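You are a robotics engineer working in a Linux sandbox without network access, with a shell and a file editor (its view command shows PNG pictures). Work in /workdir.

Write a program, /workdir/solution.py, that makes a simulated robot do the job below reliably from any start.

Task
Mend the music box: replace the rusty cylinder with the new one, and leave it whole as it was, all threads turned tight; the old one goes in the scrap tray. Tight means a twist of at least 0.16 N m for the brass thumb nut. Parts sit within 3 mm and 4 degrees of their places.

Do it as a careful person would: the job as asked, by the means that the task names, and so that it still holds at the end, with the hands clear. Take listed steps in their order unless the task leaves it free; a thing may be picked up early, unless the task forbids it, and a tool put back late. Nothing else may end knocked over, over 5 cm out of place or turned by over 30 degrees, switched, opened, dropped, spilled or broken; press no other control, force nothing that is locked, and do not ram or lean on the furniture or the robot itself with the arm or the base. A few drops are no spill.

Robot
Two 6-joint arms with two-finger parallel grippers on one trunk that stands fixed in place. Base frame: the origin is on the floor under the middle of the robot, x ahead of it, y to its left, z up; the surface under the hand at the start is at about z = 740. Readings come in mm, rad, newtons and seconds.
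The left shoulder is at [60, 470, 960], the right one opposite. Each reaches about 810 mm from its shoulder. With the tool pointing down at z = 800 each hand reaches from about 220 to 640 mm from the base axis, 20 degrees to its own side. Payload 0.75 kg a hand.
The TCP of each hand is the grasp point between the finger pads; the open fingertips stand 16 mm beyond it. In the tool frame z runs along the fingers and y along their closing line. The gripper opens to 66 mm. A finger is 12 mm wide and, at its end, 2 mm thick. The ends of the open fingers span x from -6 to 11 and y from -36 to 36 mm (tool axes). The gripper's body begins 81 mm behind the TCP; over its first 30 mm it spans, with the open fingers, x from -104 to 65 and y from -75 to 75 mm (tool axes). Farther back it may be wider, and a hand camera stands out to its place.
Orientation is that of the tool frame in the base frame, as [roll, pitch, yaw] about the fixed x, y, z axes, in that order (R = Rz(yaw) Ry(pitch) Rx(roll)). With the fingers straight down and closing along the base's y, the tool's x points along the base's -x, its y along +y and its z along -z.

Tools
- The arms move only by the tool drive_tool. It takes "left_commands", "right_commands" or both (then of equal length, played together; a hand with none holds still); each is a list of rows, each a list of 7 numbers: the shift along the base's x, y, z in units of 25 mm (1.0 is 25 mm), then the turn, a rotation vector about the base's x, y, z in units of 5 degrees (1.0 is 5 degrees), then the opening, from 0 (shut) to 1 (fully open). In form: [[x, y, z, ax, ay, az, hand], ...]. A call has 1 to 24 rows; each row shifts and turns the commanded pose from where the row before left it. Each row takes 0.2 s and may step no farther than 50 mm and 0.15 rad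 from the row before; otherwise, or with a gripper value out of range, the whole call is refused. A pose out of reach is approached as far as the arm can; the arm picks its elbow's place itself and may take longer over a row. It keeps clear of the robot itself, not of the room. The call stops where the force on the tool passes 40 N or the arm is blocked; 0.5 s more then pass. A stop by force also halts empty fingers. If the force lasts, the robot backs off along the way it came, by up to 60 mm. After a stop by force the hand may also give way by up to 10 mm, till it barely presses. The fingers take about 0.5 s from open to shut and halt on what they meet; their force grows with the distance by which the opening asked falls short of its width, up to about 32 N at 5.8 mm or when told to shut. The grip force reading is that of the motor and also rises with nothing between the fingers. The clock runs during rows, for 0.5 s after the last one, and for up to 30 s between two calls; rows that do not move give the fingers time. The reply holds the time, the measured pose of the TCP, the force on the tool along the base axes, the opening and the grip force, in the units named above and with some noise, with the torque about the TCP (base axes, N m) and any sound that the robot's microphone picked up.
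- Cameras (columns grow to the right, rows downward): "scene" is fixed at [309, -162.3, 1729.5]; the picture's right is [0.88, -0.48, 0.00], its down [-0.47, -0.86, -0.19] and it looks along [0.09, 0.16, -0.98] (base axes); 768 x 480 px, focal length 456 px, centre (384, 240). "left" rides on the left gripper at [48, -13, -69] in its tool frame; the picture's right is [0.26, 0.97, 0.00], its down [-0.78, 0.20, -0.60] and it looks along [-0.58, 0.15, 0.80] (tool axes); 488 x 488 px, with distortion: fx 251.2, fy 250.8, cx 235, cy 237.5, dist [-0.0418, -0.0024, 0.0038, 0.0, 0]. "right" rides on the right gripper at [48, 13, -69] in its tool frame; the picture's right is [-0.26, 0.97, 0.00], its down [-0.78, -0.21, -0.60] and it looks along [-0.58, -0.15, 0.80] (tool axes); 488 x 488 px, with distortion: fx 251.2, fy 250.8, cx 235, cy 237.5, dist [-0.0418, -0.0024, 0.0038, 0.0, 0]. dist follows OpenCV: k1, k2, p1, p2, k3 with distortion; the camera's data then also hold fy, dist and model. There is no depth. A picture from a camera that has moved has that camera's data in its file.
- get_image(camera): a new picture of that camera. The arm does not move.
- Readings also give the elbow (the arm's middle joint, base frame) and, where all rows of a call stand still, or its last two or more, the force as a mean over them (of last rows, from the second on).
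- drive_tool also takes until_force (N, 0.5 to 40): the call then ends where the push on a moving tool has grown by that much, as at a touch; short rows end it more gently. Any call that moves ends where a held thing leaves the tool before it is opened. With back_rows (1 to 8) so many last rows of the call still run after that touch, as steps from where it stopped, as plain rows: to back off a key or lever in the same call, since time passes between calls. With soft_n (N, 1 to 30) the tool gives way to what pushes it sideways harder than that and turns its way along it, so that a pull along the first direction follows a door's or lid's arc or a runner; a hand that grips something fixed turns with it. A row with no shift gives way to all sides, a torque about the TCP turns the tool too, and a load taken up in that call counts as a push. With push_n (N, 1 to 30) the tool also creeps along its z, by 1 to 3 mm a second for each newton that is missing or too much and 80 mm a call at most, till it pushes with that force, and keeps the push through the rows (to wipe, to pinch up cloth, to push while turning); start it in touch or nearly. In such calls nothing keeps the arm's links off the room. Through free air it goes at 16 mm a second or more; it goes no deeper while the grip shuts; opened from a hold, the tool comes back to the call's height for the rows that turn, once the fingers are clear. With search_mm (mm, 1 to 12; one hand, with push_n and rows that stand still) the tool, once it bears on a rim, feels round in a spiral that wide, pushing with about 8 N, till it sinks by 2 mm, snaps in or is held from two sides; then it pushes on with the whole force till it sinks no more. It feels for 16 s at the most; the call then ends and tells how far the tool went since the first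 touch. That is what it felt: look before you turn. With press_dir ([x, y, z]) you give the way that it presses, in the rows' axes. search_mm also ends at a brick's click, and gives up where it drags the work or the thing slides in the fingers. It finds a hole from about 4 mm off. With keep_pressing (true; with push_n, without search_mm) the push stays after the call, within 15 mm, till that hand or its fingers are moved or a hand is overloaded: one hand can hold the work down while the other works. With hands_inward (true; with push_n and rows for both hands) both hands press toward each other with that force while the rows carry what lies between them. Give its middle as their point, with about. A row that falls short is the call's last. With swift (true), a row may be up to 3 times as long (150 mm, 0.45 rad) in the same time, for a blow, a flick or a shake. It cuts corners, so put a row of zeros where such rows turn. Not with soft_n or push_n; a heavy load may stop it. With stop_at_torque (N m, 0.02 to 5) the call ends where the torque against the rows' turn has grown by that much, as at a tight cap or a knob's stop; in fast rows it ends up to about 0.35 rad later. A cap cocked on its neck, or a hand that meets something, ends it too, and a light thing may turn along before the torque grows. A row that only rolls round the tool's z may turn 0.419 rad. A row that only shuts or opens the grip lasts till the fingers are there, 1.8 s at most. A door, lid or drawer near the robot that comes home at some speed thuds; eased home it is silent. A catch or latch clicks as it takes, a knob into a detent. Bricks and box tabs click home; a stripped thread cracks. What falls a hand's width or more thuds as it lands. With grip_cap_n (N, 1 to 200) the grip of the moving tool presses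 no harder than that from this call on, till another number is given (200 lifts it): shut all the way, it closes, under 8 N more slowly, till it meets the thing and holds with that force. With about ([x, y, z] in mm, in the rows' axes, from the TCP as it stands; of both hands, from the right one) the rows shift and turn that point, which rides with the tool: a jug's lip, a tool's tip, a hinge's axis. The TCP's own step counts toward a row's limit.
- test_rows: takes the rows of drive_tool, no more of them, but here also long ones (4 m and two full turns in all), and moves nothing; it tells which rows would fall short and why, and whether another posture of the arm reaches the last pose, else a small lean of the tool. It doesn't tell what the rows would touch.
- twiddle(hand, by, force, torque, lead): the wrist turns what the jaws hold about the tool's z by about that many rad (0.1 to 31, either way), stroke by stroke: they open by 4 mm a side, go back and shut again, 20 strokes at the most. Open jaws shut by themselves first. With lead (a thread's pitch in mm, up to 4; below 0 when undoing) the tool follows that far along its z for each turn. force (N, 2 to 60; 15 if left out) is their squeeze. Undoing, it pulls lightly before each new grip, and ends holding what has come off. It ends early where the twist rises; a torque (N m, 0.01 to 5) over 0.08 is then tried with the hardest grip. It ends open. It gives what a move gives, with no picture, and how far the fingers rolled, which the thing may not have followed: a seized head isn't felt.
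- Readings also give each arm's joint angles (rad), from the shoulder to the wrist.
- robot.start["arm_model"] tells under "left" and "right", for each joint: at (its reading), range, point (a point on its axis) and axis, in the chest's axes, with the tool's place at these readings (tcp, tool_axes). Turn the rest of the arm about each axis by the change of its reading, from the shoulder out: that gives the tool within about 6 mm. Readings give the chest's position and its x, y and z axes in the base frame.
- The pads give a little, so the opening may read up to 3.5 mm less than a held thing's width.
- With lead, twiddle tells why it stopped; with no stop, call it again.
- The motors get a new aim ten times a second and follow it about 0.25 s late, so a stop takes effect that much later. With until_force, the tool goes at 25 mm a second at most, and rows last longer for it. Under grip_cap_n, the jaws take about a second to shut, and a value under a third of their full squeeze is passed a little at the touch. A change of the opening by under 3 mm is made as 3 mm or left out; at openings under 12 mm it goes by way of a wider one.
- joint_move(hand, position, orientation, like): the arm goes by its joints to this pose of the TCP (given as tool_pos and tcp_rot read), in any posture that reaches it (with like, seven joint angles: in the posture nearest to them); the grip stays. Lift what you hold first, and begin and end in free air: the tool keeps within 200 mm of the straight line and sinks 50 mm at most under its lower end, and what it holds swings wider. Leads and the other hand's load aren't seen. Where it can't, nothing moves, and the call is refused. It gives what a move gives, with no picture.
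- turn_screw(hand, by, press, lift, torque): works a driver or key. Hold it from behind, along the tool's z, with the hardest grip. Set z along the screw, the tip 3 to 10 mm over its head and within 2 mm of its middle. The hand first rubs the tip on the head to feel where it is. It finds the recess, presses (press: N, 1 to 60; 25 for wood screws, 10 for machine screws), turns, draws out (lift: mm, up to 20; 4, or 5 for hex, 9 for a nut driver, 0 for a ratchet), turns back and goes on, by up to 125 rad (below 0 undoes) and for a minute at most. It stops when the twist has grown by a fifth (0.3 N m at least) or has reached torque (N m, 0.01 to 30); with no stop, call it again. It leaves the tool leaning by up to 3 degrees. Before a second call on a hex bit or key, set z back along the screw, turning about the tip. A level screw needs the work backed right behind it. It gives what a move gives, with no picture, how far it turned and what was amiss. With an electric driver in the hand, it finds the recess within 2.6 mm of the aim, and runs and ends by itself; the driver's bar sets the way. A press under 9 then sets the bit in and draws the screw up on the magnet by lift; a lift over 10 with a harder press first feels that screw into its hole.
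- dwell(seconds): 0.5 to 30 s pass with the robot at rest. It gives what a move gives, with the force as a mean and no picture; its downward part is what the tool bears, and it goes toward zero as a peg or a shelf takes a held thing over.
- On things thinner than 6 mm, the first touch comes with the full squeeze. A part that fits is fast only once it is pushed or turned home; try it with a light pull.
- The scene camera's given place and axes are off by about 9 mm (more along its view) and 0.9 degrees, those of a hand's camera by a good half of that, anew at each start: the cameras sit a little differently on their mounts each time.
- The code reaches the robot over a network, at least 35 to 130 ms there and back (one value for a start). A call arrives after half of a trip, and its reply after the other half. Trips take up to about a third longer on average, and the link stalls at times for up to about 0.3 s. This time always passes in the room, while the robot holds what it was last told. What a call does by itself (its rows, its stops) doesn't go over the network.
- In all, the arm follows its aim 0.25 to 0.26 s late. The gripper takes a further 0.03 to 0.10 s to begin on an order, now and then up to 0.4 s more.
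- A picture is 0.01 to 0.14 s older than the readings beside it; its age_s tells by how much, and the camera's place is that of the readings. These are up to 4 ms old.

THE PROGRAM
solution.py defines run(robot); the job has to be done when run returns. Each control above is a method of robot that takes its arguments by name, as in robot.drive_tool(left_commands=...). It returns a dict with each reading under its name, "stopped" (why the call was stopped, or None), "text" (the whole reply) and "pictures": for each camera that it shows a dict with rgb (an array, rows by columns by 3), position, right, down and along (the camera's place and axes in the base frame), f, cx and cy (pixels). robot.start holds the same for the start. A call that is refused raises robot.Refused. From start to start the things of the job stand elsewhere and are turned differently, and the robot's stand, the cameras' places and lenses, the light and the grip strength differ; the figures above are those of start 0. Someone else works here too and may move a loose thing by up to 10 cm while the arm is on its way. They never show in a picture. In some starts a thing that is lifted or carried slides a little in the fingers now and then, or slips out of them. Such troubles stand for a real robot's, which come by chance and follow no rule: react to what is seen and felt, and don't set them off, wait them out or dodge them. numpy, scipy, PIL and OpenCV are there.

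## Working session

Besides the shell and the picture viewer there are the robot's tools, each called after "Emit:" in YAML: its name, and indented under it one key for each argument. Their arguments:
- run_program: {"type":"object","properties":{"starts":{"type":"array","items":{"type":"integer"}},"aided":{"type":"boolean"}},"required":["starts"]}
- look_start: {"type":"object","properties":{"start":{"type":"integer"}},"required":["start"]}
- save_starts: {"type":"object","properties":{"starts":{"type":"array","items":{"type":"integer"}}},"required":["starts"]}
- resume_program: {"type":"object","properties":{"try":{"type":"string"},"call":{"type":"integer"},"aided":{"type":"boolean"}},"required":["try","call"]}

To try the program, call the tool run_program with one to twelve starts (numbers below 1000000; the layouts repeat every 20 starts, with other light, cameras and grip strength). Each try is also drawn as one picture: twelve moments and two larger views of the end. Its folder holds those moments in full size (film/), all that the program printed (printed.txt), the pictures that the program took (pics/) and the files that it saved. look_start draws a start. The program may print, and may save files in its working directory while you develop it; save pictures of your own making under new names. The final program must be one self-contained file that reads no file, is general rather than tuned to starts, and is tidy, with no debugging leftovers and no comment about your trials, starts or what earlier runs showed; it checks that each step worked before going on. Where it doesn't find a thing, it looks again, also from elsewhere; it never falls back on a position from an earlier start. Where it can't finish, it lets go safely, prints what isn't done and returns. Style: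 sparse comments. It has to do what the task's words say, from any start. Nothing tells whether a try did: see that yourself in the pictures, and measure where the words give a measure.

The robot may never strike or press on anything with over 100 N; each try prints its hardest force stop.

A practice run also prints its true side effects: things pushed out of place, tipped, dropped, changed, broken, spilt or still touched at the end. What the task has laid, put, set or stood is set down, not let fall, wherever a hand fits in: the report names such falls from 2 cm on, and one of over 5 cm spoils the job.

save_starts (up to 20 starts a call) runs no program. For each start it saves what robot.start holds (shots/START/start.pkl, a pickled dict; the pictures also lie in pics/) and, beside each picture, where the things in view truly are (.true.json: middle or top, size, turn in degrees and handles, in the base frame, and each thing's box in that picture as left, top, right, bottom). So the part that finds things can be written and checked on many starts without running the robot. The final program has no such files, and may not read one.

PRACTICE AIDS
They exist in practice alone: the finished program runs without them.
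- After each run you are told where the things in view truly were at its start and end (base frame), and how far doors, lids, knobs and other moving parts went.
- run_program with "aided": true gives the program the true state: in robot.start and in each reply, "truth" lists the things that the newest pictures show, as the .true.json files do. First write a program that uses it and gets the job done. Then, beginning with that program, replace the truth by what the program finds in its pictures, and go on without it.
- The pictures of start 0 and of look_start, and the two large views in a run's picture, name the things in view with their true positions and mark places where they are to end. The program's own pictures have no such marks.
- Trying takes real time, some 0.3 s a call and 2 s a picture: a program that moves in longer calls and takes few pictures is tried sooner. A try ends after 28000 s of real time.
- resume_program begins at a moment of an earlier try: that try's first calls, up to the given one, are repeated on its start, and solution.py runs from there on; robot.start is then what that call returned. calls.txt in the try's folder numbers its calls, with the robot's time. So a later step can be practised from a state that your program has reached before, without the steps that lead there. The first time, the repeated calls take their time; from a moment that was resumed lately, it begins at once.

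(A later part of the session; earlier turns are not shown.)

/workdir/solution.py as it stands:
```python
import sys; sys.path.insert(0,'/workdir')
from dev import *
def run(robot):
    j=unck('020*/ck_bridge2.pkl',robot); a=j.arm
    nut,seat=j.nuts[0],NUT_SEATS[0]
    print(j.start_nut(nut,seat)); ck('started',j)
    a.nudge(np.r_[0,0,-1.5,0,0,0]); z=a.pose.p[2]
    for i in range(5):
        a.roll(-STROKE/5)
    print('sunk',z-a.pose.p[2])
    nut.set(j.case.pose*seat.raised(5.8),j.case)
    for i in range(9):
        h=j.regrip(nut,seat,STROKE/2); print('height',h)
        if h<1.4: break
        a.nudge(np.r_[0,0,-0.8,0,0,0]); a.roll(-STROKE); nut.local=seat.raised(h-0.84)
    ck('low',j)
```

```bash
cd /workdir; cat runs/021*/printed.txt | grep -v "look v" | cut -c1-100 | sed -n 22,150p
```

```text
  c538 t656 l n1 p   93.8  392.7  798.4 tilt 1.1 q5  2.66 op 24.7 F   0.1   0.4  -2.0 Tz -0.02 
 > seat l thumb nut [-82.  12.  77.]   
 > travel l [ 17.7 318.  881. ]
  c539 t659 l n9 p   15.2  319.0  883.6 tilt 1.3 q5  2.65 op 24.7 F   5.2  -2.0  -0.9 Tz  0.02 
   fit v78 thumb nu s2.0 share 0.60 n 155 d   0.1  -0.1   0.1 |  -0.1  -0.2   0.0
   fit v78 case     s4.0 share 0.53 n 316 d  -0.2   0.0   0.0 |   0.0   0.0   0.0
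  c541 t660 l n5 p   21.2  316.3  874.4 tilt 1.4 q5  2.65 op 24.7 F  -2.7   2.2   0.4 Tz -0.02 
   fit v79 thumb nu s2.0 share 0.60 n 156 d   0.0  -0.0   0.0 |  -0.1  -0.0   0.0
   fit v79 case     s2.0 share 0.52 n 273 d   0.1  -0.0   0.0 |   0.0   0.0   0.0
 > creep l [ 17.5 318.  857.4]
  c543 t662 l n1 p   23.0  315.5  873.6 tilt 0.9 q5  2.65 op 24.7 F   1.9  -0.7   1.0 Tz  0.00 
  c544 t662 l n1 p   19.9  317.6  870.3 tilt 1.4 q5  2.66 op 24.7 F   1.4  -0.7   0.6 Tz  0.00 
  c545 t663 l n1 p   18.3  317.4  867.6 tilt 1.6 q5  2.66 op 24.7 F   1.5   0.1   0.2 Tz -0.01 
  c546 t664 l n1 p   16.9  318.1  865.4 tilt 1.6 q5  2.66 op 24.7 F   1.2   0.7   0.0 Tz  0.03 
  c547 t665 l n1 p   17.3  318.1  864.6 tilt 1.4 q5  2.66 op 24.7 F   1.1  -0.4  -0.1 Tz -0.02 
  c548 t666 l n1 p   18.0  317.6  863.7 tilt 1.2 q5  2.66 op 24.7 F   0.8   0.0   1.3 Tz -0.02 
  c549 t666 l n1 p   16.6  318.4  859.8 tilt 1.6 q5  2.66 op 24.7 F  -1.0   1.0   0.1 Tz  0.01 
  c550 t667 l n1 p   16.9  318.8  857.6 tilt 1.8 q5  2.66 op 24.7 F  -1.9   1.2   0.6 Tz  0.02 
  c551 t668 l n1 p   16.9  318.8  857.6 tilt 1.8 q5  2.66 op 24.5 F   0.6   0.6   3.3 Tz  0.00 
  c552 t669 l n1 p   17.0  318.8  857.6 tilt 1.8 q5  2.66 op 24.5 F  -2.4   1.2   4.7 Tz -0.02 
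  c553 t669 l n1 p   17.0  318.8  857.5 tilt 1.8 q5  2.66 op 24.5 F  -1.0   1.8   8.5 Tz -0.01 
  c554 t670 l n1 p   17.0  318.8  857.5 tilt 1.8 q5  2.66 op 24.5 F  -2.5   0.6   6.0 Tz  0.00 
 < creep left 0.1
   fit v80 thumb nu s2.0 share 0.63 n 145 d   0.5  -0.6  -0.4 |  -0.8  -0.4   0.0
   fit v80 case     s1.0 share 0.53 n 224 d  -0.3   0.4   0.0 |   0.0   0.0   0.1
True
== checkpoint started call 555 t 670.2
  c556 t671 l n1 p   17.0  318.9  857.5 tilt 1.8 q5  2.66 op 24.5 F  -1.5   1.3   5.0 Tz  0.02 
  c557 t672 l n3 p   20.5  320.0  857.4 tilt 1.1 q5  1.61 op 24.5 F   5.4  -1.1  -0.3 Tz  0.00 
  c558 t674 l n3 p   22.0  319.4  857.1 tilt 0.6 q5  0.55 op 24.5 F   6.9  -3.0  -1.0 Tz  0.05 
  c559 t675 l n3 p   19.6  316.8  857.2 tilt 0.9 q5 -0.52 op 24.5 F   4.5  -2.7   0.9 Tz  0.02 
  c560 t676 l n3 p   15.9  315.7  856.9 tilt 1.7 q5 -1.57 op 24.7 F  -3.2  -0.3   1.8 Tz  0.05 
  c561 t677 l n3 p   13.9  318.6  856.5 tilt 2.4 q5 -2.63 op 24.7 F  -8.2   2.9  12.0 Tz  0.08 
sunk 0.9680807825125157
  c562 t678 l n1 p   15.3  318.2  856.4 tilt 2.0 q5 -2.64 op 35.6 F  -1.1   0.9   1.6 Tz  0.01 
  c563 t682 l n14 p   16.0  318.4  853.2 tilt 2.0 q5  2.64 op 35.6 F  -3.3   1.0   0.7 Tz  0.01 
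   fit v81 case     s1.5 share 0.49 n 219 d  -1.0   2.3   0.0 |   0.0   0.0   1.3
   fit v81 thumb nu s0.5 share 0.60 n 182 d  -0.0  -0.1  -0.4 |   0.0   0.0   0.0
  c565 t683 l n5 p   16.1  322.1  875.6 tilt 0.3 q5  2.66 op 35.6 F   3.5  -1.1  -1.6 Tz  0.00 
  c566 t685 l n5 p   17.0  319.3  867.9 tilt 0.4 q5  2.65 op 35.6 F   0.6  -0.7   2.4 Tz  0.01 
 > creep l [ 17.2 319.9 857.9]    
  c567 t686 l n1 p   16.5  319.3  865.4 tilt 0.4 q5  2.65 op 35.6 F   0.5  -0.4   1.2 Tz  0.00 
  c568 t687 l n1 p   16.7  319.1  862.3 tilt 0.1 q5  2.65 op 35.6 F  -0.2  -1.4   1.8 Tz -0.02 
  c569 t687 l n1 p   17.0  319.0  862.1 tilt 0.3 q5  2.65 op 35.6 F   0.5   0.2   2.0 Tz  0.00 
  c570 t688 l n1 p   16.1  319.4  859.1 tilt 0.1 q5  2.65 op 35.6 F   0.0  -0.2   0.7 Tz -0.01 
  c571 t689 l n1 p   16.6  319.5  858.1 tilt 0.1 q5  2.65 op 35.6 F  -0.5  -0.4   1.7 Tz  0.00 
 < creep left 0.2
  c572 t690 l n1 p   16.9  320.0  857.9 tilt 0.1 q5  2.65 op 24.5 F  -0.8   0.3   3.3 Tz  0.01 
height 5.378459782111122
  c573 t691 l n1 p   16.9  319.9  857.9 tilt 0.1 q5  2.65 op 24.5 F  -2.4   1.2   5.1 Tz  0.01 
  c574 t694 l n14 p   16.9  319.9  856.9 tilt 0.1 q5 -2.64 op 24.5 F  -1.1   0.3   1.9 Tz  0.02 
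  c575 t695 l n1 p   16.9  320.1  856.5 tilt 0.1 q5 -2.65 op 36.4 F   0.8   0.6   1.4 Tz -0.03 
  c576 t699 l n14 p   17.4  321.2  855.2 tilt 0.1 q5  2.64 op 36.4 F   0.8   0.9   1.4 Tz  0.04 
   fit v82 case     s1.5 share 0.53 n 224 d  -0.2  -0.2   0.0 |   0.0   0.0  -0.1
   fit v82 thumb nu s0.5 share 0.59 n 180 d   0.1   0.0   0.1 |   0.0   0.0   0.0
  c578 t701 l n5 p   18.0  319.1  875.2 tilt 0.1 q5  2.65 op 36.4 F   0.8   0.2  -2.1 Tz  0.02 
  c579 t702 l n5 p   16.2  319.8  866.3 tilt 0.1 q5  2.65 op 36.4 F   0.6  -0.7   1.7 Tz  0.01 
 > creep l [ 17.  319.7 857.2]    
  c580 t703 l n1 p   17.1  319.4  864.4 tilt 0.3 q5  2.66 op 36.4 F   1.1  -0.7   2.1 Tz -0.02 
  c581 t704 l n1 p   17.0  319.9  861.8 tilt 0.2 q5  2.66 op 36.4 F   0.4   0.7   0.5 Tz  0.00 
  c582 t705 l n1 p   16.6  319.8  859.8 tilt 0.2 q5  2.66 op 36.4 F   0.9  -0.1   1.5 Tz  0.00 
  c583 t705 l n1 p   15.9  319.5  857.5 tilt 0.2 q5  2.64 op 36.4 F   1.5  -0.6   1.0 Tz -0.04 
 < creep left 0.3
  c584 t706 l n1 p   16.6  320.5  857.3 tilt 0.1 q5  2.64 op 24.7 F   0.8  -0.1   5.1 Tz  0.01 
height 4.682446322917485
  c585 t707 l n1 p   16.6  320.5  857.3 tilt 0.1 q5  2.65 op 24.5 F  -0.9   0.6   7.4 Tz -0.03 
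  c586 t711 l n14 p   16.3  319.5  856.4 tilt 0.1 q5 -2.64 op 24.5 F  -3.5   1.6   3.9 Tz  0.06 
  c587 t712 l n1 p   16.3  319.6  855.9 tilt 0.2 q5 -2.65 op 35.5 F   1.0  -0.4   2.4 Tz  0.01 
  c588 t715 l n14 p   15.4  320.1  853.5 tilt 0.4 q5  2.64 op 35.5 F  -0.7   0.5   0.0 Tz  0.00 
   fit v83 case     s1.5 share 0.53 n 226 d   0.0   0.1   0.0 |   0.0   0.0  -0.0
   fit v83 thumb nu s0.5 share 0.60 n 179 d   0.2  -0.1   0.2 |   0.0   0.0   0.0
  c590 t717 l n5 p   18.2  319.2  874.4 tilt 0.5 q5  2.66 op 35.5 F   0.6  -0.2  -1.7 Tz  0.03 
  c591 t718 l n5 p   16.8  319.2  865.6 tilt 0.1 q5  2.65 op 35.5 F   0.8  -0.8   2.0 Tz -0.02 
 > creep l [ 17.  319.8 856.6]    
  c592 t719 l n1 p   17.3  319.0  863.6 tilt 0.1 q5  2.65 op 35.5 F   0.1  -1.0   1.8 Tz  0.01 
  c593 t720 l n1 p   16.9  319.1  861.3 tilt 0.1 q5  2.65 op 35.5 F   0.0  -1.0   1.3 Tz -0.02 
  c594 t721 l n1 p   16.5  319.4  859.3 tilt 0.1 q5  2.65 op 35.5 F   1.0  -0.2   1.1 Tz -0.01 
  c595 t722 l n1 p   16.4  319.6  858.9 tilt 0.1 q5  2.65 op 35.5 F   0.7   0.2   1.3 Tz  0.01 
  c596 t722 l n1 p   16.5  320.1  857.5 tilt 0.1 q5  2.65 op 35.5 F   0.5  -0.4   0.2 Tz -0.04 
  c597 t723 l n1 p   16.3  320.5  854.7 tilt 0.3 q5  2.65 op 35.5 F  -1.1  -0.3   0.8 Tz -0.02 
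 < creep left -1.9
  c598 t724 l n1 p   16.4  320.6  854.6 tilt 0.3 q5  2.65 op 24.7 F  -2.6   0.9   2.4 Tz  0.02 
height 4.055096875325944
  c599 t725 l n1 p   16.4  320.6  854.6 tilt 0.3 q5  2.65 op 24.7 F  -3.6   0.7   3.5 Tz -0.01 
  c600 t728 l n14 p   16.3  319.6  853.8 tilt 0.3 q5 -2.66 op 24.7 F   0.3  -0.4   4.4 Tz -0.01 
  c601 t729 l n1 p   16.5  320.3  853.8 tilt 0.4 q5 -2.66 op 35.6 F   1.3  -0.2   1.5 Tz  0.00 
  c602 t733 l n14 p   17.0  321.9  851.9 tilt 0.3 q5  2.64 op 35.6 F  -0.2   0.3  -0.1 Tz -0.02 
   fit v84 case     s1.5 share 0.53 n 220 d  -0.2  -0.3   0.0 |   0.0   0.0  -0.0
   fit v84 thumb nu s0.5 share 0.61 n 180 d   0.3   0.1  -0.0 |   0.0   0.0   0.0
  c604 t735 l n5 p   17.3  317.0  874.2 tilt 0.1 q5  2.65 op 35.6 F   0.4   0.2  -2.4 Tz  0.01 
  c605 t736 l n5 p   16.9  320.3  864.8 tilt 0.2 q5  2.65 op 35.6 F  -0.2  -0.4   1.3 Tz  0.01 
 > creep l [ 16.9 319.5 855.7]    
  c606 t737 l n1 p   17.4  320.3  861.5 tilt 0.2 q5  2.65 op 35.6 F   1.5  -0.7   1.6 Tz -0.01 
  c607 t738 l n1 p   17.0  320.6  859.4 tilt 0.2 q5  2.65 op 35.6 F   0.2  -0.1   1.5 Tz  0.04 
  c608 t739 l n1 p   16.5  320.8  858.2 tilt 0.2 q5  2.65 op 35.6 F   1.5  -0.7   1.0 Tz  0.01 
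  c609 t739 l n1 p   16.1  320.9  856.0 tilt 0.3 q5  2.65 op 35.6 F  -0.7   0.2   0.7 Tz -0.01 
 < creep left 0.3
  c610 t740 l n1 p   16.0  321.0  855.5 tilt 0.3 q5  2.65 op 24.8 F  -1.2   1.3   3.0 Tz  0.01 
height 3.2144248581132615
  c611 t741 l n1 p   16.0  320.9  855.5 tilt 0.3 q5  2.65 op 24.8 F  -3.1   1.7   3.3 Tz -0.01 
  c612 t745 l n14 p   15.8  319.7  854.6 tilt 0.4 q5 -2.63 op 24.7 F  -1.2   0.4   1.6 Tz  0.05 
  c613 t746 l n1 p   15.8  319.8  854.6 tilt 0.5 q5 -2.64 op 35.6 F  -2.2   0.5   0.2 Tz  0.03 
  c614 t749 l n14 p   15.1  319.6  853.5 tilt 0.4 q5  2.65 op 35.6 F  -0.3   0.6   1.2 Tz  0.00 
   fit v85 case     s1.5 share 0.53 n 227 d   0.3   0.6   0.0 |   0.0   0.0   0.1
   fit v85 thumb nu s0.5 share 0.59 n 179 d   0.1  -0.2  -0.0 |   0.0   0.0   0.0
  c616 t751 l n5 p   17.2  321.5  871.8 tilt 0.2 q5  2.65 op 35.6 F  -0.8  -0.5  -2.9 Tz  0.00 
  c617 t752 l n2 p   16.5  319.6  864.0 tilt 0.2 q5  2.65 op 35.6 F  -0.3  -0.7   1.9 Tz -0.04 
 > creep l [ 17.  320.2 854.9]    
  c618 t753 l n1 p   16.8  319.4  861.5 tilt 0.3 q5  2.65 op 35.6 F   1.4   0.0   1.8 Tz -0.01 
  c619 t753 l n1 p   16.4  318.8  859.0 tilt 0.4 q5  2.64 op 35.6 F   1.0  -0.8   0.6 Tz  0.02 
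  c620 t754 l n1 p   16.5  318.7  857.4 tilt 0.4 q5  2.64 op 35.6 F   1.6   0.2   0.9 Tz -0.03 
  c621 t755 l n1 p   16.3  320.3  855.6 tilt 0.4 q5  2.64 op 35.6 F   0.0  -0.7   0.5 Tz -0.03 
 < creep left 0.7
  c622 t756 l n1 p   16.5  320.6  855.4 tilt 0.4 q5  2.64 op 24.8 F   0.5  -0.5   6.6 Tz -0.02 
height 2.365430842844944
  c623 t757 l n1 p   16.5  320.6  855.4 tilt 0.4 q5  2.64 op 24.8 F  -0.2   0.6   7.4 Tz -0.07 
  c624 t760 l n14 p   16.6  320.0  854.5 tilt 0.4 q5 -2.65 op 24.7 F   1.3  -0.2   2.9 Tz  0.01 
  c625 t761 l n1 p   16.5  320.2  854.4 tilt 0.4 q5 -2.66 op 35.6 F   0.9  -0.2   1.2 Tz  0.00 
  c626 t764 l n14 p   16.0  320.7  853.3 tilt 0.4 q5  2.64 op 35.6 F   0.8  -1.3   0.8 Tz  0.02 
   fit v86 case     s1.5 share 0.54 n 231 d  -0.4  -0.4   0.0 |   0.0   0.0   0.0
   fit v86 thumb nu s0.5 share 0.60 n 181 d   0.4   0.2   0.0 |   0.0   0.0   0.0
  c628 t766 l n1 p   15.9  320.9  853.1 tilt 0.4 q5  2.65 op 24.8 F   1.9  -0.1   1.9 Tz -0.01 
height 1.552598497927761
  c629 t766 l n1 p   16.0  320.9  853.1 tilt 0.4 q5  2.65 op 24.8 F   0.8   1.0   2.6 Tz -0.02 
  c630 t770 l n14 p   16.0  320.5  852.5 tilt 0.4 q5 -2.64 op 24.5 F   3.3  -0.5  -0.7 Tz  0.02 
  c631 t771 l n1 p   16.0  320.7  852.4 tilt 0.4 q5 -2.65 op 35.5 F   1.3  -0.6   2.0 Tz  0.02 
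  c632 t774 l n14 p   15.7  321.4  851.8 tilt 0.5 q5  2.64 op 35.5 F   1.6  -0.1   1.1 Tz  0.00 
   fit v87 case     s1.5 share 0.54 n 232 d  -0.1   0.3   0.0 |   0.0   0.0   0.0
   fit v87 thumb nu s0.5 share 0.59 n 181 d   0.2   0.1  -0.2 |   0.0   0.0   0.0
```

```bash
cd /workdir && ls && wc -l src/*.py dev.py solution.py
```

```text
__pycache__
an1.py
an2.py
an3.py
an4.py
an5.py
an6.py
an7.py
an8.py
an9.py
cal.pkl
cal2.pkl
dev.py
dry.py
flow.py
geo.py
grid.py
kin.py
lay.py
meas.py
mont.py
pics
runs
shots
show.py
solution.py
src
src_bak020
start0
t1.py
t2.py
t3.py
t_mask.py
v
  258 src/a_base.py
  361 src/b_arm.py
  244 src/c_sight.py
   70 src/d_parts.py
  353 src/e_bench.py
  199 src/f_job.py
   99 dev.py
   16 solution.py
 1600 total
```

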